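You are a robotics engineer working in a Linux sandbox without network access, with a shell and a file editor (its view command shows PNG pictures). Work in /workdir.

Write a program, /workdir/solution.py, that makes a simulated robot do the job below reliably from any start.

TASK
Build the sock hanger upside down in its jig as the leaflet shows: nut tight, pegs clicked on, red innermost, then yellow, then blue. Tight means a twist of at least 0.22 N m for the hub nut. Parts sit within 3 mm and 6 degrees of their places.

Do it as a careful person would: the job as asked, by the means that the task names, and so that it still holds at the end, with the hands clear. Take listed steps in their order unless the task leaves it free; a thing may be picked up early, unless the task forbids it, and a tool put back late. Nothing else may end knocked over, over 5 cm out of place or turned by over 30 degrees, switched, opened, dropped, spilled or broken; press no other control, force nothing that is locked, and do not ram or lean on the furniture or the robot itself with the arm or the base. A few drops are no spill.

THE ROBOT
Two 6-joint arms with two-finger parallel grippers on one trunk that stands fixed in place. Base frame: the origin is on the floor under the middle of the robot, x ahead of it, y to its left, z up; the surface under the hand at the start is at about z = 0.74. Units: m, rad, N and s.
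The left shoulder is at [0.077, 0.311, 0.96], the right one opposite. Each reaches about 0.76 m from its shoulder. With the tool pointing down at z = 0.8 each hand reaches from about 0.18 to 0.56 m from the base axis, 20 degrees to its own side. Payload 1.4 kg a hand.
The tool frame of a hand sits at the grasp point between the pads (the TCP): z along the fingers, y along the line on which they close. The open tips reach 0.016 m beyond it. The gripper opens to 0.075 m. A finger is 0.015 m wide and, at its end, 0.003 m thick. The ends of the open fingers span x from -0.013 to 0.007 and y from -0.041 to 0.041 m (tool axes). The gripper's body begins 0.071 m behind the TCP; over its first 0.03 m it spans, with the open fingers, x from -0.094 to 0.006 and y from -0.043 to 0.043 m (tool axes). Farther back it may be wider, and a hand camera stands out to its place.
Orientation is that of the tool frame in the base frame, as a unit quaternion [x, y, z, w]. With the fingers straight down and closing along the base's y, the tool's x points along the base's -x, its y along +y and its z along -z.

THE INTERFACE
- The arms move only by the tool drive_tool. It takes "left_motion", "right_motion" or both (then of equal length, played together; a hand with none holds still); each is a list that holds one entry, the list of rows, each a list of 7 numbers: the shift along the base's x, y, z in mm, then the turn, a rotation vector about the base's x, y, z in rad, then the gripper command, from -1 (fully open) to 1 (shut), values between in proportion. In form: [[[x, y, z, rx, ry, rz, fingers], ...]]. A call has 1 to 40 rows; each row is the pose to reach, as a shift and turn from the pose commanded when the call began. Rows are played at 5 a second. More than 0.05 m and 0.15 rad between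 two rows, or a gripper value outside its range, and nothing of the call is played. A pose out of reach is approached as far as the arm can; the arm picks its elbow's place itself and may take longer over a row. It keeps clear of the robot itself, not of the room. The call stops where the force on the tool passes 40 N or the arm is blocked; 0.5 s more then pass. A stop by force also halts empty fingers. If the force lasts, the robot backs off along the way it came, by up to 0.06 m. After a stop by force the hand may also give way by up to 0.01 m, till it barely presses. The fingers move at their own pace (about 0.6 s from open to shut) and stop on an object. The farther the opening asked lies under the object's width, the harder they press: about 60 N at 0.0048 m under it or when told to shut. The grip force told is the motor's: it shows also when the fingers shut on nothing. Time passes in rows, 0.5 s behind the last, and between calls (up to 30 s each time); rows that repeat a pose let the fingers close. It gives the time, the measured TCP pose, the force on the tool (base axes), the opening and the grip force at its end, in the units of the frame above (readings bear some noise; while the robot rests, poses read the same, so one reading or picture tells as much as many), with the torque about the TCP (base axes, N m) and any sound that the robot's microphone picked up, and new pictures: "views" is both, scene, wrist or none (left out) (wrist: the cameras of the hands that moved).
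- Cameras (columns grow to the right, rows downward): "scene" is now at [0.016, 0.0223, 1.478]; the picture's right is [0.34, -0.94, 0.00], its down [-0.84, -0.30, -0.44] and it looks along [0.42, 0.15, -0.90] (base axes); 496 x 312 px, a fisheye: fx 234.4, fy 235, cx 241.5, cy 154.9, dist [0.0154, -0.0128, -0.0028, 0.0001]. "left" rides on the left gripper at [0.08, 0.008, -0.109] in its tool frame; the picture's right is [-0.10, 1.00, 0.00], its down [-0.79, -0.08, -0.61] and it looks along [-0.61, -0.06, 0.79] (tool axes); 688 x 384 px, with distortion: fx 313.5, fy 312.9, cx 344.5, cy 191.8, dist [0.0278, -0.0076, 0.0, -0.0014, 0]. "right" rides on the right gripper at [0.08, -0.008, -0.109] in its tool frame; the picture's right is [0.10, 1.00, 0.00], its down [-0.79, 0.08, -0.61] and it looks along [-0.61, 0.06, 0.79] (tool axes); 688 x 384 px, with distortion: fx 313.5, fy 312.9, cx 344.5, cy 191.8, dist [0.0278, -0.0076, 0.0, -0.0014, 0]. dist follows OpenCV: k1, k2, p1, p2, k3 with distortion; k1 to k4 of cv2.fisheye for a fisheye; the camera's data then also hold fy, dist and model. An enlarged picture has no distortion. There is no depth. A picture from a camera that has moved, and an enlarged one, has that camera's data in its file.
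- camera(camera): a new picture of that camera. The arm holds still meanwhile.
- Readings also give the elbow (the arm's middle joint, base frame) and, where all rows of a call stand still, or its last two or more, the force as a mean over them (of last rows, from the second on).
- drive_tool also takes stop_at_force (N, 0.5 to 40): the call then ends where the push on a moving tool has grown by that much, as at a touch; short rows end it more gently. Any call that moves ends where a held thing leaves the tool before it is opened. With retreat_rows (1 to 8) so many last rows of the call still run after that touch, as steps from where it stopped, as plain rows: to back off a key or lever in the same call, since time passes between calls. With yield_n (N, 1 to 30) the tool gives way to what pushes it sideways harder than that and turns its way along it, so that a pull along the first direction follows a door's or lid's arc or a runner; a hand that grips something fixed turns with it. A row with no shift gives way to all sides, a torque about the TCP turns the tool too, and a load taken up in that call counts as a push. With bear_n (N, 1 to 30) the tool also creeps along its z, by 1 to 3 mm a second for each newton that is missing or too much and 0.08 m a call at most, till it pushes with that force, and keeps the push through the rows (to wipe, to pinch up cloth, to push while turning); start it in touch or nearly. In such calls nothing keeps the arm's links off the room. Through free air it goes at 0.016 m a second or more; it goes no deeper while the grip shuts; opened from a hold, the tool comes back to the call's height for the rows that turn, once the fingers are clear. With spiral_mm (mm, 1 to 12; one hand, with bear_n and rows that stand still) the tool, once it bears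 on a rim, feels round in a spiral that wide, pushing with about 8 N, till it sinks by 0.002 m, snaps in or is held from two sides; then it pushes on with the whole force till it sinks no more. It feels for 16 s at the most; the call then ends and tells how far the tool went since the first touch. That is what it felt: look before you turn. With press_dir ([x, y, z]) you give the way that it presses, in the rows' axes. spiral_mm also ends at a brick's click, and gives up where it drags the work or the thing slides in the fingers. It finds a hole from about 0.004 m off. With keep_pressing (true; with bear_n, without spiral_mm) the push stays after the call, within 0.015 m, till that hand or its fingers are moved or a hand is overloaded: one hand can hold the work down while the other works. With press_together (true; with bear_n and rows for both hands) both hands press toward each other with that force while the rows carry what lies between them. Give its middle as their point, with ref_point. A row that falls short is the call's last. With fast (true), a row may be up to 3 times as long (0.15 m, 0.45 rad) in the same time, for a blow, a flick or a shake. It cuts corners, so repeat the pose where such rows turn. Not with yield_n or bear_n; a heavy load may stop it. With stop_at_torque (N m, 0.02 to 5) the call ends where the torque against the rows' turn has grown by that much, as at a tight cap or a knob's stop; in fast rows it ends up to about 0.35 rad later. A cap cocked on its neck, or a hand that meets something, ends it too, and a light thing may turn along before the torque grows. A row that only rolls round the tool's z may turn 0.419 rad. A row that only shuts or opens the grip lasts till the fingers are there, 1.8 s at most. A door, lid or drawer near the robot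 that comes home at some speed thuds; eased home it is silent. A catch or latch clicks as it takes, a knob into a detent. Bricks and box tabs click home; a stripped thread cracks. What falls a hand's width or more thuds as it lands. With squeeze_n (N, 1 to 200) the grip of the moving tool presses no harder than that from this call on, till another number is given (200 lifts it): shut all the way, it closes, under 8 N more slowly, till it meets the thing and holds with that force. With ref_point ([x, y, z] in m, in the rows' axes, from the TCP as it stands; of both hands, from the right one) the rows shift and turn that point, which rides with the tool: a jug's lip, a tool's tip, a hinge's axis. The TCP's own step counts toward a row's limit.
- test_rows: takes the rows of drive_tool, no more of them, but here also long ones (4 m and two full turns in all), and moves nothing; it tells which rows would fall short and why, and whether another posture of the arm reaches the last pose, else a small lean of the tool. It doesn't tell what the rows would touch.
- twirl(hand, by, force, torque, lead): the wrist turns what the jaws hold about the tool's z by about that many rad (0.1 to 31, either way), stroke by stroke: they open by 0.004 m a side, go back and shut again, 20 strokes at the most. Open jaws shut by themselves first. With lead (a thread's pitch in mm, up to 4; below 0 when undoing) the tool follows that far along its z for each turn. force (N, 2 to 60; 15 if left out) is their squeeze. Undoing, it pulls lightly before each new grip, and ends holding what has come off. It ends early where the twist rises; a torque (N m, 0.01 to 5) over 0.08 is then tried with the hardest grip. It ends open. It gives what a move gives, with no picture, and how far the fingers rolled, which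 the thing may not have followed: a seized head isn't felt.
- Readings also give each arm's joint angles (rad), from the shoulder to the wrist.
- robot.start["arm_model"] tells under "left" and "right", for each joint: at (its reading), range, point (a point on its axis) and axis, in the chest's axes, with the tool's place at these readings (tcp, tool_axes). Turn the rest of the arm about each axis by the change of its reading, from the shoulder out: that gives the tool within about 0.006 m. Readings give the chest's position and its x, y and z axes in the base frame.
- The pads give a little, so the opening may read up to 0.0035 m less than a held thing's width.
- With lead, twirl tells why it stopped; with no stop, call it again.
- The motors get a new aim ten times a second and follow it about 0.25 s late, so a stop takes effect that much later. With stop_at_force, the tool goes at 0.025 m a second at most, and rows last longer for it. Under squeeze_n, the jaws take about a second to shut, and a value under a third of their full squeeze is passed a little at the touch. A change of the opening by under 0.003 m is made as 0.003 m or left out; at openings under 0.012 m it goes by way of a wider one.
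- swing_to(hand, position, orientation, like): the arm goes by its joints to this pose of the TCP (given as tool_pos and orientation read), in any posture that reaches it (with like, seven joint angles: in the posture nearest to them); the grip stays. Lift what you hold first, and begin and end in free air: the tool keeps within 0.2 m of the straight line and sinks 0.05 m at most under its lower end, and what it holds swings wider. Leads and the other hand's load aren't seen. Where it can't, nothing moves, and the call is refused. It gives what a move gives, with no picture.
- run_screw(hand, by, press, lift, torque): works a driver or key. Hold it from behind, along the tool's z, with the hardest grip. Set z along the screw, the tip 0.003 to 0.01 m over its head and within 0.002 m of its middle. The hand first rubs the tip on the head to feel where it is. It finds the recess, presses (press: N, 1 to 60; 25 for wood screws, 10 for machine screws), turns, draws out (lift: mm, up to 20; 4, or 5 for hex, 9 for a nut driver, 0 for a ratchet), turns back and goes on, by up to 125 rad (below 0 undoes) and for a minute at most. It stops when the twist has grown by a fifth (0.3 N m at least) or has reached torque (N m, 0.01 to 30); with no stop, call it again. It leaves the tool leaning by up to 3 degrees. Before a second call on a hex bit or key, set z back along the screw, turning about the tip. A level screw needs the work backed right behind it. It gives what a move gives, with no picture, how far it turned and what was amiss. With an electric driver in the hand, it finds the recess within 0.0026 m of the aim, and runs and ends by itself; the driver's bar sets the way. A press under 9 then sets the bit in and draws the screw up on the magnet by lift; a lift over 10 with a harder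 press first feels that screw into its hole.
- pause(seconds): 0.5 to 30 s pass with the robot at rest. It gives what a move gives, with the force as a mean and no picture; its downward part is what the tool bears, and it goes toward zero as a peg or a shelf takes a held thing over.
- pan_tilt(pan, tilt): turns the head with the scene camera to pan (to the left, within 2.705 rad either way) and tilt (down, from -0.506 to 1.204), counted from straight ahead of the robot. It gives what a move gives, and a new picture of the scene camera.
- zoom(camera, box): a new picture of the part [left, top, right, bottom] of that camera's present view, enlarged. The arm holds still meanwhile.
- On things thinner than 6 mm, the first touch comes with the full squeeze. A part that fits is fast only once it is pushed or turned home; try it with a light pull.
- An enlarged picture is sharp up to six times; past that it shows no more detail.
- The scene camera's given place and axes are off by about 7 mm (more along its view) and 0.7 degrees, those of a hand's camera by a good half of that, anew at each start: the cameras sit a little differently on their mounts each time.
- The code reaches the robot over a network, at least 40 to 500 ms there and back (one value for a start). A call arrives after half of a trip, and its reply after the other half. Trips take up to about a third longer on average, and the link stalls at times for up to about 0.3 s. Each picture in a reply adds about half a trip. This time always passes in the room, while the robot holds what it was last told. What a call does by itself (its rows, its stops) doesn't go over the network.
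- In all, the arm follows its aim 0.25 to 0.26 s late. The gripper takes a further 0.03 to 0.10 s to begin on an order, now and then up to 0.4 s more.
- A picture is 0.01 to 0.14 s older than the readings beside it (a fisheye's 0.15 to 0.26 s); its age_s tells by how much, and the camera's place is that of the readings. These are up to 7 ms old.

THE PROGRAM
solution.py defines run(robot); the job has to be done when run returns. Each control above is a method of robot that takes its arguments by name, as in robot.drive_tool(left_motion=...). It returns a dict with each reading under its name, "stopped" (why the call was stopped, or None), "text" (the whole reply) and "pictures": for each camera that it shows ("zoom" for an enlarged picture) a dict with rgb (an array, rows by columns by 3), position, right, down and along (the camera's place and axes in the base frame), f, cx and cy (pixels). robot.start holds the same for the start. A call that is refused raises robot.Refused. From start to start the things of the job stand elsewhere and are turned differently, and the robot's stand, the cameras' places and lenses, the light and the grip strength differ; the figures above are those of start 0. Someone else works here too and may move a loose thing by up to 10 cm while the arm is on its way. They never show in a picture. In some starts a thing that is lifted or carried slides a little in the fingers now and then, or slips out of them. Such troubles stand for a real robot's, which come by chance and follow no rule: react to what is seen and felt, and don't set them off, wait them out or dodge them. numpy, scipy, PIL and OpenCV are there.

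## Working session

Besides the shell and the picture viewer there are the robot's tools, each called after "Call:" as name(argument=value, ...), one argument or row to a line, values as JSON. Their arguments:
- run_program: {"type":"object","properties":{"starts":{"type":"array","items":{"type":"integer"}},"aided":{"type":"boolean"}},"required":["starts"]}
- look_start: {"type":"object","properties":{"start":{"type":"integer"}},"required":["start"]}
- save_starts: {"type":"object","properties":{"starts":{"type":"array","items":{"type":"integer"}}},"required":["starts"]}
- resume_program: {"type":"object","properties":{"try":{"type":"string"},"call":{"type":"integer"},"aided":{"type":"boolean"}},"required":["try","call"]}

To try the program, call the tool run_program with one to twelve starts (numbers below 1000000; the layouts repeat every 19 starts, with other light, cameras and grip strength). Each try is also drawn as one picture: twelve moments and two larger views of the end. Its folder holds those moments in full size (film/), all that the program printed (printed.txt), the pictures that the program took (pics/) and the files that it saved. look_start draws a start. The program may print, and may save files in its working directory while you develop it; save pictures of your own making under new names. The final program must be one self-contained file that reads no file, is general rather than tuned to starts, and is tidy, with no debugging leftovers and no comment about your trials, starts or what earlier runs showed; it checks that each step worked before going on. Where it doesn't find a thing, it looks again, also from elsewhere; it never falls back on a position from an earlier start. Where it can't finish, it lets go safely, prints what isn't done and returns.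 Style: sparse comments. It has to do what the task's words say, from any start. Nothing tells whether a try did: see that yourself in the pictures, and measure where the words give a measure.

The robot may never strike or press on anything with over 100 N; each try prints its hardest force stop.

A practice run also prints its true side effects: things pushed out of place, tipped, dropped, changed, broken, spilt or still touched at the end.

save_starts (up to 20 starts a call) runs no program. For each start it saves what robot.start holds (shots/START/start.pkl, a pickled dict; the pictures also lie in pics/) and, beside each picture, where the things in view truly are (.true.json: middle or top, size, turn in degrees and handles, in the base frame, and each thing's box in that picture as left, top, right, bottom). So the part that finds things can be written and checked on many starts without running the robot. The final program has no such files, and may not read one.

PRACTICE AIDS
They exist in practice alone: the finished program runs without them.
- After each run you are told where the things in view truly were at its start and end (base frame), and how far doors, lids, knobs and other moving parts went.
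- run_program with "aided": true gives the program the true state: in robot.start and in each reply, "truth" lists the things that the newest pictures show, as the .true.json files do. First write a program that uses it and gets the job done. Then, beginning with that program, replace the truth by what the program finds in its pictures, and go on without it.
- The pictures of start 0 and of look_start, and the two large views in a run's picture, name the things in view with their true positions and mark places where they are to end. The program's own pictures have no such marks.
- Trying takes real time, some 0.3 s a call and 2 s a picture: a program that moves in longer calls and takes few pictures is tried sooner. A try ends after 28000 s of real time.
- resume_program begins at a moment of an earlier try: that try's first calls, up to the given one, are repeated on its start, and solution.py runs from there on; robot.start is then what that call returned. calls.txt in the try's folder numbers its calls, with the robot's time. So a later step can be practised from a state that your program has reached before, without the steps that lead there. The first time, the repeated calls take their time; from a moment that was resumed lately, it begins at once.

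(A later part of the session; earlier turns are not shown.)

```bash
cd /workdir && grep -hv "# DEBUG" src/d_hand.py src/g_cell.py
```

```text
# ---------------------------------------------------------------- an arm with its hand and camera

JOINTS = [0, 1, 3, 4, 5, 6]
STIFFNESS = np.array([80., 80., 80., 10., 10., 10.])
JOINT_LEVERS = np.array([.45, .45, .35, .28, .25, .22])
PARKED = np.array([-1.3, 0.09, 1.6, 1.42, np.pi / 2, 0])
SUBSETS = [np.array([k >> j & 1 for j in range(6)], bool) for k in range(64)]
FULL_OPEN = 0.075
SHORT = 'out of reach'


class Trouble(Exception):
    pass


class Lost(Trouble):
    """A thing is not where it should be."""


class Hopeless(Exception):
    """Trying again would not help."""


class Chain:
    """The arm's geometry as its motors read it."""

    def __init__(self, start, side):
        m = start['arm_model'][side]
        chest = pose(start['chest position'], Rotation.from_matrix(np.array(start['chest axes']).T).as_matrix())
        self.at = np.array(m['at'])[JOINTS]
        self.low, self.high = np.array(m['range'])[JOINTS].T
        self.points = apply(chest, np.array(m['point'])[JOINTS])
        self.axes = unit(np.array(m['axis'])[JOINTS] @ chest[:3, :3].T)
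        self.tool = chest @ pose(m['tcp'], Rotation.from_matrix(np.array(m['tool_axes']).T).as_matrix())

    def forward(self, q):
        """The tool's pose, and each joint's point and axis."""
        R, t = np.eye(3), np.zeros(3)
        points, axes = np.empty((6, 3)), np.empty((6, 3))
        for k, (p, a) in enumerate(zip(self.points, self.axes)):
            points[k], axes[k] = R @ p + t, R @ a
            R = R @ cv2.Rodrigues(a * (q[k] - self.at[k]))[0]
            t = points[k] - R @ p
        return pose(t, R) @ self.tool, points, axes

    def jacobian(self, q, point=None):
        T, points, axes = self.forward(q)
        return T, np.vstack([np.cross(axes, (T[:3, 3] if point is None else point) - points).T, axes.T])

    def inverse(self, goal, seed=None):
        if seed is None:
            away, now = goal[:3, 3] - 0.17 * goal[:3, 2] - self.points[0], np.cross(self.axes[1], UP)
            swing = wrap(np.arctan2(away[1], away[0]) - np.arctan2(now[1], now[0]))
            seed = np.array([self.at[0] + swing * self.axes[0, 2], 0.6, 1.2, 0.9, np.pi / 2, 0])
            T, _, axes = self.forward(seed)
            seed[5] = np.arctan2(np.cross(T[:3, 1], goal[:3, 1]) @ axes[5], T[:3, 1] @ goal[:3, 1])
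        q, scale = np.array(seed, float), np.repeat([1, 0.2], 3)
        for _ in range(25):
            T, J = self.jacobian(q)
            miss = scale * np.r_[goal[:3, 3] - T[:3, 3], cv2.Rodrigues(goal[:3, :3] @ T[:3, :3].T)[0][:, 0]]
            if np.abs(miss).max() < 2e-5:
                q[5] = wrap(q[5])
                return q
            J = J * scale[:, None]
            step = np.linalg.solve(J.T @ J + 1e-6 * np.eye(6), J.T @ miss)
            q += step * min(1, 0.5 / np.abs(step).max())
        return None

    def slack(self, q):
        """How far the joints are from their ends, and the arm from full stretch."""
        return min((q - self.low).min(), (self.high - q).min(), q[2] - 0.33)


def stretch(q):
    return np.clip((0.8 - q[2]) / 0.3, 0, 1)


class Hand:
    # The calibration: joint offsets, their local changes, play, sag, the camera's mount, the base, offsets near full stretch.
    OFFSET, LOCAL, PLAY, SAG, MOUNT, BASE, FAR = (slice(k, k + 6) for k in range(0, 42, 6))
    LOCAL_SD = 0.002

    def __init__(self, robot, side):
        self.robot, self.side = robot, side
        self.chain = Chain(robot.start, side)
        self.x = np.zeros(42)
        self.x[self.PLAY] = 0.002
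        self.P = np.diag(np.r_[0.012, 0.015, 0.015, 0.045, 0.04, 0.04, [self.LOCAL_SD] * 6, [0.002] * 6, [0.04] * 6,
                               [0.001] * 3, [0.008] * 3, 0.013, 0.01, 0.004, 0.004, 0.006, 0.012, [0.008] * 6] ** 2)
        self.side_of_play = np.zeros(6)
        self.lead = np.array([[7, 24, 14, 16, 14, 13], [-7, -23, -21, -15, -14, -14]]) * 1e-3
        self.q, self.snaps = self.chain.at.copy(), 0
        self.read(robot.start)
        self.aim = self.q.copy()
        self.grip, self.held = -1.0, None
        first = Picture(robot.start['pictures'][side])
        self.optics = np.array([first.w, first.h]), first.f, first.c
        self.lens = self.told_lens = inv(self.reading) @ first.told

    def read(self, reply):
        side = self.side
        self.snaps += 'snap' in reply['text']
        self.opening = reply[side + '_opening']
        self.arrive(pose(reply[side + '_tool_pos'], Rotation.from_quat(reply[side + '_orientation']).as_matrix()),
                    np.array(reply[side + '_joint angles'])[JOINTS])

    def arrive(self, reading, q):
        """Takes over a reading of the tool, with the coarser one of the joints."""
        T, J = self.chain.jacobian(q)
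        miss = np.r_[reading[:3, 3] - T[:3, 3], rotvec(reading @ inv(T))]
        weight = np.repeat([30., 0.7], 3)
        self.reading, self.before = reading, self.q
        self.q = q + np.linalg.solve((J.T * weight) @ J + np.eye(6), (J.T * weight) @ miss)
        moved = self.q - self.before
        self.side_of_play = np.clip(self.side_of_play - moved / 0.003, -1, 1)
        keep = np.ones(len(self.x))
        keep[self.LOCAL] = np.exp(-np.abs(moved) / 0.1 - np.abs(moved).max() / 0.5 - 0.02)
        self.x *= keep
        self.P = self.P * np.outer(keep, keep) + np.diag((1 - keep ** 2) * self.LOCAL_SD ** 2)

    def moments(self, q):
        T, points, axes = self.chain.forward(q)
        return (np.cross(apply(T, [-0.04, 0, -0.09]) - points, -UP) * axes).sum(1)

    def bent(self, q):
        x = self.x
        give = x[self.PLAY] * self.side_of_play + x[self.SAG] * self.moments(q) + x[self.FAR] * stretch(q)
        return x[self.OFFSET] + x[self.LOCAL] + give

    def flange(self):
        return self.lens @ twist(self.x[self.MOUNT]) @ inv(self.lens)

    def tool(self, q=None):
        """Where the fingers truly are."""
        q = self.q if q is None else q
        return twist(self.x[self.BASE]) @ self.chain.forward(q + self.bent(q))[0] @ self.flange()

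    def solve(self, goal, seed=None, slack=0.04):
        q = self.chain.inverse(inv(twist(self.x[self.BASE])) @ goal @ inv(self.flange()), seed)
        if q is None:
            return None
        q = q - self.bent(q - self.bent(q))
        return q if self.chain.slack(q) >= slack else None

    def camera(self):
        """The camera's pose, and its derivatives by the calibration."""
        T = self.tool() @ self.lens
        _, points, axes = self.chain.forward(self.q + self.bent(self.q))
        into = adjoint(inv(T))
        J = into @ np.vstack([np.cross(points, axes).T, axes.T])
        return T, np.hstack([J, J, J * self.side_of_play, J * self.moments(self.q), np.eye(6), into, J * stretch(self.q)])

    def camera_spread(self):
        H = self.camera()[1]
        return H @ self.P @ H.T + spread(0.1, 0.1, 0.1, 0.02, 0.02, 0.02)

    def learn(self, seen, cov):
        """Takes over a camera pose that was fitted with camera_spread() as its prior."""
        prior = self.camera_spread()
        gain = self.P @ self.camera()[1].T @ np.linalg.inv(prior)
        for _ in range(3):
            self.x += gain @ untwist(inv(self.camera()[0]) @ seen)
        self.P -= gain @ (prior - cov) @ gain.T
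        self.P = (self.P + self.P.T) / 2

    def parts(self, opening=None):
        half = (self.opening if opening is None else opening) / 2
        return [(FINGERS[s], shift(y=s * half)) for s in (1, -1)] + [(PALM, np.eye(4))]

    def picture(self, around=None, zoom=1.0):
        """The whole view once the arm has settled, or an enlargement around a point of the camera's frame."""
        if around is None:
            for _ in range(3):
                picture = Picture(self.robot.camera(camera=self.side)['pictures'][self.side])
                reading = picture.told @ inv(self.told_lens)
                crept = untwist(inv(self.reading) @ reading)
                if np.linalg.norm(crept[:3]) < 0.65 * MM:
                    self.told_lens = twist(0.15 * crept) @ self.told_lens
                    break
                self.arrive(reading, self.q)
            return picture
        size, f, c = self.optics
        half = size / 2 / zoom
        centre = np.clip(around[:2] / around[2] * f + c, half, size - half)
        corners = [int(v) for v in (*np.ceil(centre - half), *(centre + half))]
        return Picture(self.robot.zoom(camera=self.side, box=corners)['pictures']['zoom'])

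    # ------------------------------------------------------------ moving

    def play(self, aims, **options):
        """Plays joint aims as rows; returns why the robot stopped, or None."""
        steps, last, T0 = [], self.aim, self.chain.forward(self.aim)[0]
        for q in aims:
            q = np.clip(q, self.chain.low + 0.004, self.chain.high - 0.004)
            T = self.chain.forward(q)[0]
            n = 1 + int(max(np.linalg.norm(T[:3, 3] - T0[:3, 3]) / 0.044, np.linalg.norm(rotvec(T @ inv(T0))) / 0.135))
            steps += [last + (q - last) * (k + 1) / n for k in range(n)]
            last, T0 = q, T
        for k in range(0, len(steps), 40):
            T0 = self.chain.forward(self.aim)[0]
            poses = [self.chain.forward(q)[0] for q in steps[k:k + 40]]
            rows = [[*((T[:3, 3] - T0[:3, 3]) / MM).tolist(), *rotvec(T @ inv(T0)).tolist(), self.grip] for T in poses]
            reply = self.robot.drive_tool(**{self.side + '_motion': [rows]}, views='none', **options)
            self.read(reply)
            self.aim = steps[k:k + 40][-1]
            if reply['stopped'] or SHORT in reply['text']:
                self.rest_here()
                self.check_load()
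                return reply['stopped'] or SHORT
            self.check_load()
        return None

    def check_load(self):
        if self.held and self.opening < min(self.held.grasp.width / 3, 5 * MM):
            name, self.held = self.held.name, None
            raise Lost(f'the {name} slipped out of the fingers')

    def rest_here(self):
        """A stop of either arm leaves both with aims of their own; this gives one a known aim again."""
        self.aim = np.clip(self.q, self.chain.low + 0.01, self.chain.high - 0.01)
        T = self.chain.forward(self.aim)[0]
        with suppress(self.robot.Refused):
            self.read(self.robot.swing_to(hand=self.side, position=T[:3, 3].tolist(), like=np.insert(self.aim, 2, 0).tolist(),
                                          orientation=Rotation.from_matrix(T[:3, :3]).as_quat().tolist()))

    def leading(self, way):
        """What to add to an aim so that friction lets the joints arrive: they go the way given, or stay."""
        return np.where(way > 0, self.lead[0], np.where(way < 0, self.lead[1], self.lead.mean(0)))

    def follow(self, path, pace=0.035, push=None, **options):
        """Goes along joint way points, pace metres to a row, slower at both ends; a push at the TCP lasts."""
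        path = np.array([self.q] + list(path))
        length = np.r_[0, np.cumsum(np.linalg.norm(np.diff(path, axis=0) * JOINT_LEVERS, axis=1) + 1e-9)]
        n = max(2, int(np.ceil(length[-1] / pace)) + 2)
        speed = np.minimum(np.minimum(np.arange(n) + 1.5, np.arange(n)[::-1] + 1.0), 3)
        at = np.cumsum(speed) / speed.sum() * length[-1]
        qs = np.array([np.interp(at, length, column) for column in path.T]).T
        aims, way, anchor = [], np.zeros(6), self.q.copy()
        for q in qs:
            going = np.abs(q - anchor) > 0.003
            way[going], anchor[going] = np.sign(q - anchor)[going], q[going]
            aims.append(q + self.leading(way) + (0 if push is None else self.pressing(q, self.tool(q)[:3, 3], push)))
        if push is not None:
            return self.play(aims + aims[-1:], **options)
        stopped = self.play(aims + [aims[-1], qs[-1] + self.leading(0 * way)], **options)
        if stopped == SHORT and np.linalg.norm((qs[-1] - self.q) * JOINT_LEVERS) < 0.012:
            return None
        if not stopped and length[-1] > 0.06:
            sure = np.abs(qs[-1] - qs[-3]) > 0.01
            for j in np.flatnonzero(sure):
                self.lead[int(way[j] < 0), j] += 0.25 * np.clip(qs[-1, j] - self.q[j], -0.008, 0.008)
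        return stopped

    def line(self, *goals, step=0.01):
        """Joint way points of straight moves of the tool, or None."""
        q, path = self.q, []
        for start, goal in zip((self.tool(),) + goals, goals):
            change = untwist(inv(start) @ goal)
            n = 1 + int(max(np.linalg.norm(change[:3]) / step, np.linalg.norm(change[3:]) / 0.1))
            for k in range(n):
                q = self.solve(start @ twist(change * (k + 1) / n), q, slack=-0.02)
                if q is None:
                    return None
                path.append(q)
        return path

    def shifted(self, q, by):
        """A joint pose with the tool shifted by about so much; it may lean differently."""
        goal, weight = self.chain.forward(q)[0][:3, 3] + by, np.repeat([1, 0.02], 3)[:, None]
        for part in (0.5, 1, 1):
            T, J = self.chain.jacobian(q)
            q = q + part * np.linalg.solve(J.T @ (J * weight) + 0.003 * np.eye(6), J[:3].T @ (goal - T[:3, 3]))
            q = np.clip(q, self.chain.low + 0.02, self.chain.high - 0.02)
        return q

    def align(self, point, goal, tolerance, tries=14):
        """Brings a frame that rides on the tool to the goal, moving the fewest joints that will do.

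        The tolerances are mm along, and degrees about, the goal's axes."""
        scale = 1 / (np.array(tolerance) * np.repeat([MM, DEG], 3))
        scatter = np.array([1.2, 4, 4, 2, 1.5, 1.5]) * 1e-3
        extra = np.zeros((2, 6))
        for attempt in range(tries + 1):
            T = self.tool() @ point
            miss = -untwist(inv(goal) @ T) * scale
            if np.abs(miss).max() < 1 or attempt == tries:
                break
            J = self.chain.jacobian(self.q + self.bent(self.q), apply(inv(twist(self.x[self.BASE])), T[:3, 3]))[1]
            J = np.vstack([goal[:3, :3].T @ J[:3], goal[:3, :3].T @ J[3:]]) * scale[:, None]
            best = None
            for subset in SUBSETS[1:]:
                A = J[:, subset]
                change = np.linalg.solve(A.T @ A + 100 * np.eye(subset.sum()), A.T @ miss)
                cost = ((miss - A @ change) ** 2).sum() + ((A * scatter[subset]) ** 2).sum() * 0.35
                if best is None or cost < best[0]:
                    best = cost, subset, change
            change = np.zeros(6)
            change[best[1]] = best[2]
            way, down = np.sign(change), (change < 0) * 1
            slack = np.abs(self.x[self.PLAY] * (self.side_of_play + way))
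            aim = self.q + change + way * slack
            push = self.leading(way) + way * extra[down, range(6)]
            rest = self.leading(0 * way)
            settling = 3 if self.q[2] < 1 else 1
            if self.play([aim + rest + 0.8 * (push - rest), aim + push, aim + push] + [aim + rest] * settling):
                return False
            short = np.clip((aim - self.q) * way, -0.004, 0.004)
            stuck = best[1] & (np.abs(self.q - self.before) < 0.0006)
            extra[down, range(6)] += np.where(stuck, 0.12 * np.abs(push - rest), 0.5 * short)
            extra = np.minimum(extra, 0.012)
        return np.abs(miss).max() < 1.5

    def sinking(self, point):
        """The way that a point goes, for each metre that it sinks, when only the shoulder moves; and the shoulder's turn."""
        way = self.chain.jacobian(self.q + self.bent(self.q), apply(inv(twist(self.x[self.BASE])), point))[1][:3, 1]
        return way / -way[2], 1 / -way[2]

    def pressing(self, q, point, force):
        """What to add to an aim so that the arm pushes with a force at a point."""
        J = self.chain.jacobian(q + self.bent(q), apply(inv(twist(self.x[self.BASE])), point))[1]
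        return J[:3].T @ force / STIFFNESS

    def relax(self):
        self.play([self.q + self.leading(np.zeros(6))] * 2)

    def push(self, goal, point, force, rows=5, hold=2):
        """Goes straight to the goal while a push at a point grows to the force; the push lasts."""
        path = self.line(goal, step=0.004)
        if path is None:
            raise Trouble('a pose is out of reach')
        change = path[-1] - self.q
        lead = self.leading(np.where(np.abs(change) > 0.004, change, 0))
        first, load = self.aim - self.q, self.pressing(path[-1], point, force)
        qs = np.array([self.q] + path)
        aims = []
        for part in np.linspace(0, 1, max(rows, len(path)) + 1)[1:]:
            q = np.array([np.interp(part, np.linspace(0, 1, len(qs)), column) for column in qs.T])
            aims.append(q + lead + (first - lead) * (1 - part) ** 2 + load * part)
        return self.play(aims + aims[-1:] * hold)

    def set_grip(self, opening, **options):
        self.grip = float(np.clip(1 - 2 * opening / FULL_OPEN, -1, 1))
        return self.play([self.aim] * 2, **options)


# ---------------------------------------------------------------- the work cell

class Thing:
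    def __init__(self, kind, T, stand=None):
        self.kind, self.model, self.name = kind, kind.model, kind.name
        self.T, self.stand = T, stand
        self.fixed = kind.name == 'jig'
        self.grasp = self.in_hand = self.doubt = None

    def solids(self):
        return [apply(self.T, s) for s in self.model.solids]


def outside(region, points):
    """How far the points lie beyond the outline of a region, seen from above."""
    sides = ConvexHull(region[:, :2]).equations
    return (points[:, :2] @ sides[:, :2].T + sides[:, 2]).max(1)


def looking(eye, target, roll):
    along = unit(target - eye)
    right = unit(np.cross(UP, along))
    return pose(eye, np.c_[right, np.cross(along, right), along]) @ turn(z=roll)


class Cell:
    def __init__(self, robot):
        self.robot = robot
        self.hands = [Hand(robot, side) for side in ('left', 'right')]
        self.things, self.jig, self.board = [], None, []
        self.scene_fix, self.active = np.eye(4), None
        self.table = self.laid_out = None
        self.rng = np.random.default_rng(0)

    def named(self, name, fixed):
        return [t for t in self.things if t.name == name and t.fixed == fixed]

    def missing(self):
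        return {KINDS[name]: n - sum(t.name == name for t in self.things) for name, n in PARTS.items()}

    def room(self, *without):
        return Room([s for t in self.things if t not in without for s in t.solids()] + self.board)

    def relocate(self, part, T):
        for peg in (t for t in self.things if t.stand is part):
            peg.T = T @ inv(part.T) @ peg.T
        part.T = T

    def scene_view(self):
        whole = Picture(self.robot.pan_tilt(pan=0.0, tilt=1.05)['pictures']['scene'])
        pictures = []
        for y in (0.55, 0.18, -0.18, -0.55):
            centre = whole.project(apply(inv(whole.told), [0.47, y, TABLE]))[0]
            centre = np.clip(centre, 70, [whole.w - 70, whole.h - 70]).astype(int).tolist()
            corners = [centre[0] - 70, centre[1] - 70, centre[0] + 70, centre[1] + 70]
            pictures.append(Picture(self.robot.zoom(camera='scene', box=corners)['pictures']['zoom']))
        return Survey(pictures, self.scene_fix @ pictures[0].told)

    def first_survey(self):
        survey = self.scene_view()
        foot = survey.board()
        found = survey.find({KINDS['jig']: 1})
        if not found:
            raise Trouble('the jig was not found')
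        jig = Body(JIG, found[0][1], spread(50, 50, 0.1, 0.05, 0.05, 10))
        survey.bodies.pop()
        self.scene_fix = survey.register(jig)
        survey.explain(jig.parts, jig.T)
        self.jig = Thing(KINDS['jig'], flat(*jig.T[:2, 3], TABLE, wrap(yaw_of(jig.T), np.pi)))
        self.things = [self.jig]
        if foot is not None:
            along = unit(foot[1] - foot[0])
            back = np.cross(UP, along) * np.sign(np.cross(UP, along)[0])
            ends = apply(self.scene_fix, foot + np.outer([-0.005, 0.005], along))
            self.board = [np.array([e + d * back + h * UP for e in ends
                                    for d, h in ((0, 0), (0.08, 0.33), (0.2, 0.33), (0.2, 0))])]
        self.collect(survey)
        self.table = survey.corners()
        self.laid_out = np.vstack([s for t in self.things for s in t.solids()])

    def collect(self, survey):
        """Adds the things that are missing, as far as the survey shows them."""
        for kind, T in survey.find({KINDS['rack']: 2 - len(self.named('rack', False))}):
            rack = Thing(kind, T)
            self.things.append(rack)
            for place in RACK_PLACES:
                colour = survey.peg_colour(T @ place)
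                if colour:
                    self.things.append(Thing(KINDS[colour + ' peg'], T @ place, rack))
        self.things += [Thing(kind, T) for kind, T in survey.find(self.missing())]

    def bulk(self, hand):
        """Points on the hand and its load, in the tool's frame."""
        load = [apply(hand.held.in_hand, SKINS[hand.held.model])] if hand.held else []
        return np.vstack([hand_skin(max(hand.opening, 0.01))] + load)

    def back_off(self, hand, by):
        hand.follow(hand.line(pose(by) @ hand.tool()) or [hand.shifted(hand.q, by)], 0.015)

    def go(self, hand, q):
        if q is None:
            raise Trouble('a pose is out of reach')
        room, points = self.room(), self.bulk(hand)
        if room.depth(apply(hand.tool(), points), SNUG) > 0:
            self.back_off(hand, min(0.1, room.depth(apply(hand.tool(), points), CLOSE) + 0.005) * UP)
        path = room.route(hand, q, points)
        if path is None:
            raise Trouble('no clear way was found')
        if hand.follow(path, 0.045):
            raise Lost(f'the {hand.side} arm was stopped on its way')

    def use(self, hand):
        """One arm works at a time; the other waits aside."""
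        if self.active not in (None, hand):
            self.go(self.active, PARKED)
        if hand not in (None, self.active):
            hand.rest_here()
        self.active = hand

    def structure(self, *without):
        return Body([(t.model, t.T) for t in self.things if t.fixed and t not in without], np.eye(4))

    def fingers(self, hand, **options):
        return Body(hand.parts(), inv(hand.lens), rides=True, **options)

    def others(self, hand, near, *without):
        """What may hide a part of the view."""
        loose = [t for t in self.things if not t.fixed and t not in without and np.linalg.norm(t.T[:2, 3] - near[:2]) < 0.25]
        return Body([(t.model, t.T) for t in loose] + [(PLATE, twist(hand.x[hand.BASE]))], np.eye(4), weight=0)

    def viewpoints(self, hand, target, far, count, sides=(0, -0.8, 0.8, -1.6, 1.6, -2.4, 2.4, np.pi), size=0.01):
        """Joint poses, unlike each other, from which the hand's camera sees the target."""
        room, points, options = self.room(), hand_skin(FULL_OPEN), []
        solids = [(t.model, t.T) for t in self.things if t.model.distance(apply(inv(t.T), [target]))[0] > MM] + [(LEDGE, ALONE)]
        marks = target + np.vstack([circle(r, 0.008, n=4) for r in (0.01, size)])
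        home = np.arctan2(*(hand.chain.points[0] - target)[1::-1])
        for more, side, rise, roll in product((0, 0.05), sides, (0.75, 0.55, 0.95, 1.2), (0, -0.3, 0.3)):
            eye = apply(pose(target) @ turn(z=home + side) @ turn(y=-rise), [far + more, 0, 0])
            tool = looking(eye, target, roll) @ turn(x=-0.12) @ inv(hand.lens)
            q = hand.solve(tool, slack=0.1) if room.depth(apply(tool, points), WIDE) < -0.015 else None
            if q is not None and abs(q[4] - np.pi / 2) < 0.8 and trunk_gap(hand, q, points) > 0.015:
                options.append((unhidden(marks - eye, [(m, pose(-eye) @ T) for m, T in solids]).sum(), q))
        options = [q for shown, q in options if shown >= max(o[0] for o in options) - 1]
        chosen = options[:1]
        while 0 < len(chosen) < min(count, len(options)):
            chosen.append(max(options, key=lambda q: min(np.linalg.norm(q - c) for c in chosen)))
        return chosen

    def find_fingers(self, hand):
        """Measures where the camera sits on the hand; returns whether the fingers were made out well."""
        shots, found = [], []
        for opening, zoom in ((FULL_OPEN, 1.5), (0.02, 2.0)):
            hand.set_grip(opening)
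            shots.append((hand.picture(apply(inv(hand.lens), [0, 0, -0.005]), zoom), hand.parts()[:2]))
        hand.set_grip(FULL_OPEN)
        for step in product(range(-8, 9, 4), repeat=3):
            prior, cov = inv(hand.told_lens), moved_spread(spread(4, 4, 4, 0.4, 0.4, 0.4), hand.told_lens)
            T, matches = prior @ pose(np.array(step) * MM), []
            for picture, parts in shots:
                body = Body(parts, prior, cov, rides=True)
                body.T = T
                for reaches in ((16, 12, 9), (7, 5, 4, 3, 3)):
                    fit([picture], np.eye(4), np.eye(6), [body], reaches)
                prior, T, cov = body.T, body.T, 3 * body.post
                matches.append(body.match)
            found.append((np.mean(matches), inv(T)))
        match, hand.lens = max(found, key=lambda f: f[0])
        return match > 0.7

    def sight_jig(self, hand):
        """Corrects the hand's calibration by a view of the jig."""
        picture, jig = hand.picture(), self.structure()
        bodies = [jig, self.fingers(hand, weight=0), self.others(hand, self.jig.T[:3, 3])]
        expected, cov = hand.camera()[0], hand.camera_spread()
        rng = np.random.default_rng(0)
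        for attempt in range(14):
            camera = expected @ twist(rng.multivariate_normal(np.zeros(6), cov) * min(attempt, 1.5))
            camera = camera @ slide(picture, camera, bodies, [jig], 70)
            camera = fit([picture], camera, 4 * cov, bodies, (40, 30, 22, 16, 12, 8), expected)[0]
            camera, seen_cov = fit([picture], camera, cov, bodies, (7, 5, 4, 3, 3), expected)
            if jig.match > 0.62:
                break
        if jig.match > 0.62:
            hand.learn(camera, seen_cov)
        return jig.match > 0.62

    def calibrate(self, hand):
        good = 0
        for q in self.viewpoints(hand, self.jig.T[:3, 3] + 0.06 * UP, 0.28, 8, (0, -0.4, 0.4, -0.8, 0.8)):
            self.go(hand, q)
            good += self.sight_jig(hand)
            if good == 4:
                break
        if good < 2:
            raise Trouble(f'the {hand.side} hand could not make out the jig')
```

```bash
cd /workdir && grep -hv "# DEBUG" src/h_hold.py src/i_search.py
```

```text
# ---------------------------------------------------------------- picking up and putting down

def in_frame(cov, frame, T):
    """A covariance of the pose T, given along the axes of another frame."""
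    return moved_spread(cov, inv(T) @ frame)


def draw_from(rng, cov, scale=1.0):
    return twist(scale * rng.multivariate_normal(np.zeros(6), cov))


def surprise(T, prior, cov):
    v = untwist(inv(prior) @ T)
    return v @ np.linalg.solve(cov, v)


def slipping(thing, mm, degrees):
    """How a held thing may have shifted: it slides along the pads, and a round one rolls between them."""
    cov = in_frame(spread(mm, 0.3, mm, 0.5, degrees, 0.5), shift(z=0.009), thing.in_hand)
    return cov + spread(0, 0, 0, 0, 0, min(2 * degrees, 20) * (thing.model in (HOOK, HUB)))


class Handler(Cell):
    def look(self, hand, subjects, movers, close=None, rough=False):
        """Fits the camera, the subjects (bodies that stand for the movers) and what the hand holds to new pictures."""
        pictures = [hand.picture()]
        expected, cov = hand.camera()[0], hand.camera_spread()
        if close is not None:
            pictures.append(hand.picture(apply(inv(expected), close), 2.6))
        rest = self.others(hand, hand.tool()[:3, 3], *movers)
        bodies = subjects + [self.structure(*movers), self.fingers(hand, weight=0), rest]
        held = self.find_held(hand, pictures, expected) if hand.held else None
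        bodies += [held] if held else []
        best, rng, scores = None, np.random.default_rng(0), []
        for attempt in range(12):
            scale = min(1, 0.5 * max(0, attempt - 1))
            camera = expected @ draw_from(rng, cov, 1.5 * scale)
            for b in subjects:
                b.T = b.prior @ draw_from(rng, b.cov, scale)
                if rough:
                    self.slide_body(pictures[0], camera, bodies, b, 45)
            if rough or attempt:
                camera = fit(pictures[:1], camera, 2 * cov, bodies, (24, 18, 12, 9), expected)[0]
            camera, seen_cov = fit(pictures, camera, cov, bodies, (10, 7, 5, 4, 3, 3), expected)
            shown = [b for b in bodies if b.seen > 15]
            scores.append(sum((b.match - 0.3) * b.seen for b in shown) - 0.3 * surprise(camera, expected, cov))
            if scores[-1] == max(scores):
                best = camera, seen_cov, [dict(vars(b)) for b in bodies]
            if all(b.match > 0.62 for b in shown) or sum(s > 0.97 * max(scores) for s in scores) > 2:
                break
        camera, seen_cov, states = best
        for b, state in zip(bodies, states):
            vars(b).update(state)
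        if sum((b.match - 0.48) * b.seen for b in bodies if not b.rides) > 0:
            hand.learn(camera, seen_cov)
        if held:
            hand.held.in_hand = hand.lens @ held.T
        return pictures, camera, bodies

    def slide_body(self, picture, camera, bodies, body, span):
        """Shifts a body, level, to where its edges fit best."""
        centre = np.mean([apply(body.T @ T, m.centre) for m, T in body.parts], axis=0)
        ray = camera[:3, :3] @ apply(inv(camera @ slide(picture, camera, bodies, [body], span)), centre)
        body.T = pose(camera[:3, 3] + ray * (centre[2] - camera[2, 3]) / ray[2] - centre) @ body.T

    def find_held(self, hand, pictures, camera):
        """The held thing as a body that rides with the camera; it is searched for if it has slid."""
        thing = hand.held
        rng, found = np.random.default_rng(0), []
        for attempt in range(25):
            size = min(attempt, 6)
            body = Body(thing.model, inv(hand.lens) @ thing.in_hand, slipping(thing, 1 + 1.5 * size, 2 + 3 * size), rides=True)
            around = [body, self.fingers(hand, weight=0)]
            if attempt:
                body.T = body.prior @ draw_from(rng, body.cov, 0.7 * (attempt > 1))
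                fit(pictures[:1], camera, np.eye(6), around, (30, 22, 16, 12, 9))
            fit(pictures, camera, np.eye(6), around, (10, 7, 5, 4, 3))
            odd = np.sqrt(surprise(body.T, body.prior, slipping(thing, 5, 10)))
            score = body.match * body.seen / (body.seen + 8) - 0.03 * odd
            found.append((score + 0.25 * (attempt == 0), body))
            if score > 0.55:
                break
        else:
            body = max(found, key=lambda f: f[0])[1]
        return body

    def find_loose(self, hand, thing, rough):
        """Looks at a thing from close by; a peg in a rack is found by way of its rack."""
        group = [t for t in self.things if thing.stand and thing.stand in (t, t.stand)] or [thing]
        centre = np.mean([apply(t.T, t.model.centre) for t in group], axis=0)
        level = thing.stand or thing.kind.at_rest(thing.T) is not None
        frame = pose(np.r_[centre[:2], TABLE] if level else centre)
        doubt = spread(*[10 if rough else 2] * 2, *((0.3, 0.2, 0.2) if level else (1, 2, 2)), 3 if rough else 2)
        body = Body([(t.model, inv(frame) @ t.T) for t in group], frame, doubt)
        pictures, camera, bodies = self.look(hand, [body], group, rough=rough)
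        if body.match < 0.45 and (rough or body.seen > 15):
            raise Lost(f'the {thing.name} is not where it was')
        for t in group:
            t.T = body.T @ inv(frame) @ t.T
        if rough and thing.model is ARM and lean_of(thing.T) < 0.3:
            self.check_arm(thing, body.match, pictures[0], camera, bodies[2:])

    def check_arm(self, arm, match, picture, camera, around):
        """An arm looks much the same end for end, or shifted by a stud."""
        def merit(T, edges):
            hole = apply(inv(camera) @ T, circle(4, 12, ARM_HOLE, n=4) * MM)
            shown = picture.holds(picture.project(hole), 10).all() and unhidden(hole, placed(around, camera)).all()
            return edges + shown * np.clip(hole_darkness(picture, camera, T) - 0.65, -0.1, 0.15)

        rivals = [Body(ARM, arm.T @ shift(x=x * MM) @ turn(z=a), spread(8, 1, 1, 0.3, 0.3, 0.3))
                  for x, a in product(range(-90, 91, 15), (0, np.pi))]
        for rival in rivals:
            fit([picture], camera, EXACT, [rival] + around, (12, 7, 4))
        best = max(rivals, key=lambda b: (merit(b.T, b.match) - 0.4) * b.seen)
        if np.linalg.norm(untwist(inv(arm.T) @ best.T) * [1, 1, 1, 0.1, 0.1, 0.1]) > 6 * MM \
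                and merit(best.T, best.match) > merit(arm.T, match) + 0.05:
            arm.T = best.T
            raise Trouble('an arm lies otherwise than it seemed')

    def move(self, hand, *goals, pace=0.015):
        path = hand.line(*goals)
        if path is None:
            raise Trouble('a pose is out of reach')
        if hand.follow(path, pace):
            raise Lost(f'the {hand.side} arm was stopped on its way')

    def way_in(self, hand, thing, grasp):
        way = station(hand, self.room(thing), thing.T, grasp, thing.model, slack=0)
        if way is None:
            raise Trouble(f'the {thing.name} cannot be taken as planned')
        return way[1]

    def approach(self, hand, thing, grasp):
        """Comes over the thing, looking first from a height at which nothing can be in the way."""
        hover, points = pose(self.way_in(hand, thing, grasp)) @ thing.T @ grasp.T, hand_skin(grasp.opening)
        lack, room = max(0, TABLE + CRUISE - apply(hover, points)[:, 2].min()), self.room()
        low = hand.solve(hover, slack=-0.1)
        lookouts = hand.solve(hover @ shift(z=lack / hover[2, 2]), slack=0.02), hand.shifted(low, lack * UP)
        self.go(hand, next((q for q in lookouts if q is not None and trunk_gap(hand, q, points) > 4 * MM
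                            and room.depth(apply(hand.tool(q), points), CLOSE) < 0), low))
        self.find_loose(hand, thing, True)
        hover = pose(self.way_in(hand, thing, grasp)) @ thing.T @ grasp.T
        if np.linalg.norm(hover[:3, 3] - hand.tool()[:3, 3]) > 0.04:
            self.go(hand, hand.solve(hover, slack=-0.1))
            self.find_loose(hand, thing, False)

    def reach(self, hand, thing, grasp):
        """Brings the open fingers around a thing; returns the way back."""
        hand.grip = 1 - 2 * grasp.opening / FULL_OPEN
        self.approach(hand, thing, grasp)
        away = self.way_in(hand, thing, grasp)
        self.move(hand, pose(away - 0.008 * unit(away)) @ thing.T @ grasp.T, thing.T @ grasp.T)
        for _ in range(3):
            hand.align(np.eye(4), thing.T @ grasp.T, (1.5, 1.0, 1.3, 2, 2, 2), 6)
            self.find_loose(hand, thing, False)
            miss = untwist(inv(thing.T @ grasp.T) @ hand.tool())
            if np.abs(miss[:3]).max() < (2.5 if grasp.cost < 2 else 1.6) * MM:
                break
        return away

    def pick(self, hand, thing, grasp):
        away = self.reach(hand, thing, grasp)
        hand.set_grip(0)
        off = untwist(inv(hand.tool()) @ thing.T @ grasp.T) * [1, 0, 1, 0, 1, 0]
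        if abs(hand.opening + 1.2 * MM - grasp.width) > 3.5 * MM:
            hand.set_grip(grasp.opening)
            self.back_off(hand, away)
            raise Lost(f'the {thing.name} was not caught')
        self.things.remove(thing)
        thing.grasp, thing.in_hand, thing.stand = grasp.seated, twist(off) @ inv(grasp.seated.T), None
        hand.held = thing
        self.back_off(hand, away)

    def carry(self, hand, goal):
        self.go(hand, hand.solve(goal @ inv(hand.held.in_hand), slack=0))

    def peephole(self, hand, hover, spot):
        """The nearest pose to the hovering one from which neither the hand nor its load hides the spot."""
        thing, room = hand.held, self.room()
        points = np.vstack([hand_skin(hand.opening), apply(thing.in_hand, SKINS[thing.model])])
        marks = spot + np.vstack([circle(5, 0, n=6), circle(5, -9, n=6)]) * MM
        for far, way, rise in product((0, 0.012, 0.024, 0.036, 0.05), np.arange(8) * np.pi / 4, (0, 0.02)):
            T = shift(far * np.cos(way), far * np.sin(way), rise) @ hover
            tool = T @ inv(thing.in_hand)
            back = inv(tool @ hand.lens)
            X = apply(back, marks)
            hiders = [(thing.model, back @ T)] + [(m, back @ tool @ offset) for m, offset in hand.parts()]
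            if (np.abs(X[:, :2] / X[:, 2:]) < (0.9, 0.56)).all() and unhidden(X, hiders).all() \
                    and room.depth(apply(tool, points), CLOSE) < 0 and hand.solve(tool, hand.q) is not None:
                return T
        return hover

    def aim_at(self, hand, goal, mouth, lift, gap, tolerance):
        """Holds the thing's mouth a gap over where it will engage, on the arc along which the shoulder lowers it.

        Returns whether it got there by a small correction."""
        target = shift(z=lift) @ goal @ pose(mouth)
        way = hand.sinking(target[:3, 3])[0]
        frame = pose(target[:3, 3] - gap * way, turn(*np.cross(UP, -unit(way)))[:3, :3] @ goal[:3, :3])
        point = hand.held.in_hand @ pose(mouth, goal[:3, :3].T @ frame[:3, :3])
        before = untwist(inv(frame) @ hand.tool() @ point)
        if np.linalg.norm(before[:2]) > 8 * MM:
            self.move(hand, shift(z=0.008) @ frame @ inv(point), frame @ inv(point), pace=0.012)
        elif np.linalg.norm(before[:3]) > 5 * MM:
            self.move(hand, frame @ inv(point), pace=0.012)
        arrived = hand.align(point, frame, tolerance, 10)
        return arrived and np.abs(before / np.repeat([MM, DEG], 3) / tolerance).max() < 4

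    def offset(self, hand, goal):
        return untwist(inv(goal) @ hand.tool() @ hand.held.in_hand)

    def height(self, hand, goal, mouth):
        return apply(hand.tool() @ hand.held.in_hand, mouth)[2] - apply(goal, mouth)[2]

    def sink(self, hand, goal, mouth, height):
        """Lowers the held thing by the shoulder alone till its mouth is so high over the goal, or meets something."""
        q = hand.q.copy()
        q[1] += hand.sinking(apply(hand.tool() @ hand.held.in_hand, mouth))[1] * (self.height(hand, goal, mouth) - height)
        rest, push = hand.leading(np.zeros(6)), hand.leading(np.eye(6)[1])
        first = hand.q + rest + 0.8 * (push - rest)
        hand.play([first + (q + push - first) * k / 4 for k in (0, 1, 2, 3, 4, 4)])

    def press(self, hand, goal, mouth, height, force):
        hand.push(shift(z=height) @ goal @ inv(hand.held.in_hand), apply(goal, mouth), -force * UP)
        return self.height(hand, goal, mouth)

    def let_go(self, hand):
        thing = hand.held
        hand.relax()
        thing.T, hand.held = hand.tool() @ thing.in_hand, None
        self.things.append(thing)
        hand.set_grip(thing.grasp.opening)

    def lay_down(self, hand, T, away):
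        thing = hand.held
        self.carry(hand, pose(away) @ T)
        self.look(hand, [], [], apply(hand.tool(), [0, 0, 0.02]))
        lack = TABLE + MM - apply(T @ inv(thing.in_hand), hand_skin(hand.opening))[:, 2].min()
        T = shift(z=max(0, lack)) @ T
        self.move(hand, shift(z=4 * MM) @ T @ inv(thing.in_hand))
        hand.align(thing.in_hand, shift(z=3 * MM) @ T, (4, 4, 3, 2, 2, 2), 2)
        self.press(hand, T, inv(thing.in_hand)[:3, 3], 0, 1)
        self.let_go(hand)
        self.back_off(hand, away)


# ---------------------------------------------------------------- looking for what is missing

View = namedtuple('View', 'pictures camera hiders evidence ray marks')
NOOKS = [np.array([x, y, TABLE]) for x in (0.17, 0.48) for y in (-0.42, -0.14, 0.14, 0.42)]


def locate(kind, views, spot):
    """The pose, however it lies, of a thing whose paint shows near the spot in several views; or None."""
    model, rng = kind.model, np.random.default_rng(0)
    points = rng.permutation(SKINS[model])[:90] - model.centre

    def cover(turns, places):
        X = np.einsum('nij,kj->nki', turns.as_matrix(), points) + places[:, None]
        score = -100 * np.maximum(0, TABLE - MM - X[..., 2].min(1))
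        for view in views:
            picture = view.pictures[0]
            uv = picture.project(apply(inv(view.camera), X.reshape(-1, 3))).reshape(len(X), -1, 2)
            blur = 0.2 * model.radius * picture.f[0] / np.linalg.norm(spot - view.camera[:3, 3])
            explained = [1 / (1 + (((uv - mark) ** 2).sum(2).min(1) / blur ** 2) ** 2) for mark in view.marks]
            score += (picture.sample(view.evidence, uv).mean(1) + 2 * np.mean(explained, axis=0) - 2) / len(views)
        return score

    rests = Rotation.from_matrix(rng.choice([T[:3, :3] for T, _ in kind.rests], 7000))
    yaws = Rotation.from_rotvec(np.outer(range(7000), UP))
    turns = Rotation.concatenate([Rotation.from_quat(rng.normal(size=(7000, 4))), yaws * rests])
    places = spot + rng.normal(0, 0.15 * model.radius, (14000, 3))
    places[:, 2] = np.maximum(places[:, 2], TABLE - (turns.as_matrix()[:, 2] @ points.T).min(1))
    best = cover(turns, places).reshape(40, 350).argmax(1) + 350 * np.arange(40)
    for size in np.geomspace(0.12, 0.015, 8):
        parents = np.repeat(best, 40)
        noise = rng.normal(0, size, (len(parents), 6)) * (np.arange(len(parents)) % 40 > 0)[:, None]
        turns, places = turns[parents] * Rotation.from_rotvec(2 * noise[:, :3]), places[parents] + model.radius * noise[:, 3:]
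        best = cover(turns, places).reshape(40, 40).argmax(1) + 40 * np.arange(40)
    found = []
    for R, place in zip(turns[best].as_matrix(), places[best]):
        body, edges = Body([(model, pose(-model.centre))], pose(place, R), spread(4, 4, 4, 12, 12, 12)), []
        for reaches, view in product(((12, 9, 7), (5, 4, 3)), views):
            fit(view.pictures, view.camera, spread(0.3, 0.3, 0.3, 0.05, 0.05, 0.05), [body, view.hiders], reaches)
            body.prior, body.cov = body.T, body.post + spread(*[reaches[0] / 30] * 3, *[reaches[0] / 6] * 3)
            edges.append((body.match * body.seen, body.seen + 10))
        paint = cover(Rotation.from_matrix([body.T[:3, :3]]), body.T[None, :3, 3])[0]
        (matched, seen), T = np.sum(edges[-len(views):], axis=0), body.T @ pose(-model.centre)
        found.append((matched / seen + 0.4 * paint, matched, T, kind.at_rest(T)))
    score, _, T, lying = max(found, key=lambda f: f[0] + 0.15 * np.log(1 + f[1]) + 0.08 * (f[3] is not None))
    return None if score < 0.55 else T if lying is None else lying


class Seeker(Handler):
    def patches(self, kind, picture, camera, hiders, spot, reach):
        """Paint of the kind that no known thing explains: a map (-1 to 1), and each patch's ray and pixels."""
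        def cover(parts):
            return grown(shadow(picture, camera, parts, ALONE), 3) > 0

        rays = picture.rays(np.indices((picture.w, picture.h)).T) @ camera[:3, :3].T
        far = (spot[2] - camera[2, 3]) / np.minimum(rays[:, 2], -0.01)
        ground = camera[:3, 3] + rays * far[:, None]
        near = (np.linalg.norm(ground - spot, axis=1) < reach) & (outside(self.table, ground) < -8 * MM)
        for solid in self.board:
            near &= ~Model([solid / MM], step=100).hides(camera[:3, 3], ground, 6 * MM)
        fellows = [(t.model, t.T) for t in self.things if t.kind.paints == kind.paints]
        near = near.reshape(picture.h, -1) & ~cover(hiders + fellows)
        known = cover([(t.model, t.T) for t in self.things])
        if (near & ~known).sum() < 500:
            return None, []
        paint = (paint_map(picture, near & ~known)[kind.paints[0]] & near).astype(np.uint8)
        paint = cv2.morphologyEx(cv2.morphologyEx(paint, cv2.MORPH_OPEN, square(3)), cv2.MORPH_CLOSE, square(5))
        _, labels, stats, centres = cv2.connectedComponentsWithStats(paint)
        at = np.round(centres[1:]).astype(int) @ [1, picture.w]
        areas = stats[1:, cv2.CC_STAT_AREA] * (far[at] / picture.f[0] / MM) ** 2
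        evidence = np.select([paint > 0, ~near, known], [1, -0.2, -0.6], -1).astype(np.float32)
        merits = areas * (1.2 - np.linalg.norm(ground[at] - spot, axis=1) / reach) ** 2
        found = [(unit(rays[at[k]]), self.rng.choice(np.argwhere(labels.T == k + 1), 30))
                 for k in np.argsort(-merits) if 3.5 * kind.model.radius / MM < areas[k] < 6000]
        return cv2.GaussianBlur(evidence, (0, 0), 1.5), found

    def sightings(self, kind, spot, far, count):
        """Looks at a spot from several sides; yields the views that show something of the kind there."""
        hands = sorted(self.hands, key=lambda h: np.linalg.norm(h.chain.points[0] - spot))
        stands = ((hand, q) for hand in hands for q in self.viewpoints(hand, spot, far, count, size=0.6 * kind.model.radius))
        for hand, q in islice(stands, count):
            try:
                self.use(hand)
                self.go(hand, q)
                hand.set_grip(FULL_OPEN)
            except Trouble:
                continue
            pictures, camera, _ = self.look(hand, [], [], spot)
            own = [(m, hand.tool() @ T) for m, T in hand.parts()]
            evidence, found = self.patches(kind, pictures[0], camera, own, spot, 2 * far - 0.3)
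            if found:
                hiders = Body(own + [(t.model, t.T) for t in self.things], ALONE, weight=0)
                yield View(pictures, camera, hiders, evidence, *found[0])

    def examine(self, kind, spot):
        """Measures a thing near the spot and, if it rests on something, adds it to those known."""
        views = list(islice(self.sightings(kind, spot, 0.22, 4), 2))
        if len(views) < 2:
            return False
        across = [np.eye(3) - np.outer(v.ray, v.ray) for v in views]
        pull = sum(A @ (v.camera[:3, 3] - spot) for A, v in zip(across, views))
        crossing = spot + np.linalg.solve(sum(across) + 0.001 * np.eye(3), pull)
        T = locate(kind, views, crossing)
        ground = Room([s for t in self.things for s in t.solids()])
        if T is None or ground.depth(apply(T, SKINS[kind.model]), SNUG) < -5 * MM:
            return False
        self.things.append(Thing(kind, T))
        return True

    def search(self, kind, survey):
        """Looks with the hands' cameras: first where the survey hints at something, then where it can't see."""
        room = self.room()
        found = self.patches(kind, survey.view, survey.camera, [(LEDGE, ALONE)], self.jig.T[:3, 3], 1)[1]
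        if any(self.examine(kind, room.meet(survey.camera[:3, 3], ray)) for ray, _ in found[:3]):
            return True
        return any(self.examine(kind, room.meet(view.camera[:3, 3], view.ray))
                   for nook in NOOKS for view in self.sightings(kind, nook, 0.28, 2))

    def survey_again(self, doubted=None):
        """Keeps the loose things that still lie where they did, and looks for the others."""
        self.use(None)
        survey = self.scene_view()
        survey.register(self.structure())
        survey.explain(self.structure().parts, np.eye(4))
        survey.board()
        for rack in self.named('rack', False):
            pegs = [t for t in self.things if t.stand is rack]
            kind = Kind('rack', RACK, rack.kind.paints, [(0, 0, 360)], [(PEG, inv(rack.T) @ t.T) for t in pegs])
            if not survey.confirms(kind, rack.T):
                for _, T in survey.find({kind: 1}):
                    self.relocate(rack, T)
        self.things = [t for t in self.things if t.fixed or t.model is RACK or t is not doubted
                       and (survey.peg_colour(t.T) in t.kind.paints if t.stand else survey.confirms(t.kind, t.T))]
        kept, unsure = len(self.things), []
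        self.collect(survey)
        for thing in self.things[kept:]:
            usual = thing.model is HOOK or thing.model is not PEG and lean_of(thing.T) < 0.1
            if not usual or doubted and thing.kind is doubted.kind:
                self.things.remove(thing)
                if not self.examine(thing.kind, apply(thing.T, thing.model.centre)):
                    (unsure if doubted else self.things).append(thing)
        for kind, count in self.missing().items():
            while count and self.search(kind, survey):
                count -= 1
            self.things += [t for t in unsure if t.kind is kind][:count]
```

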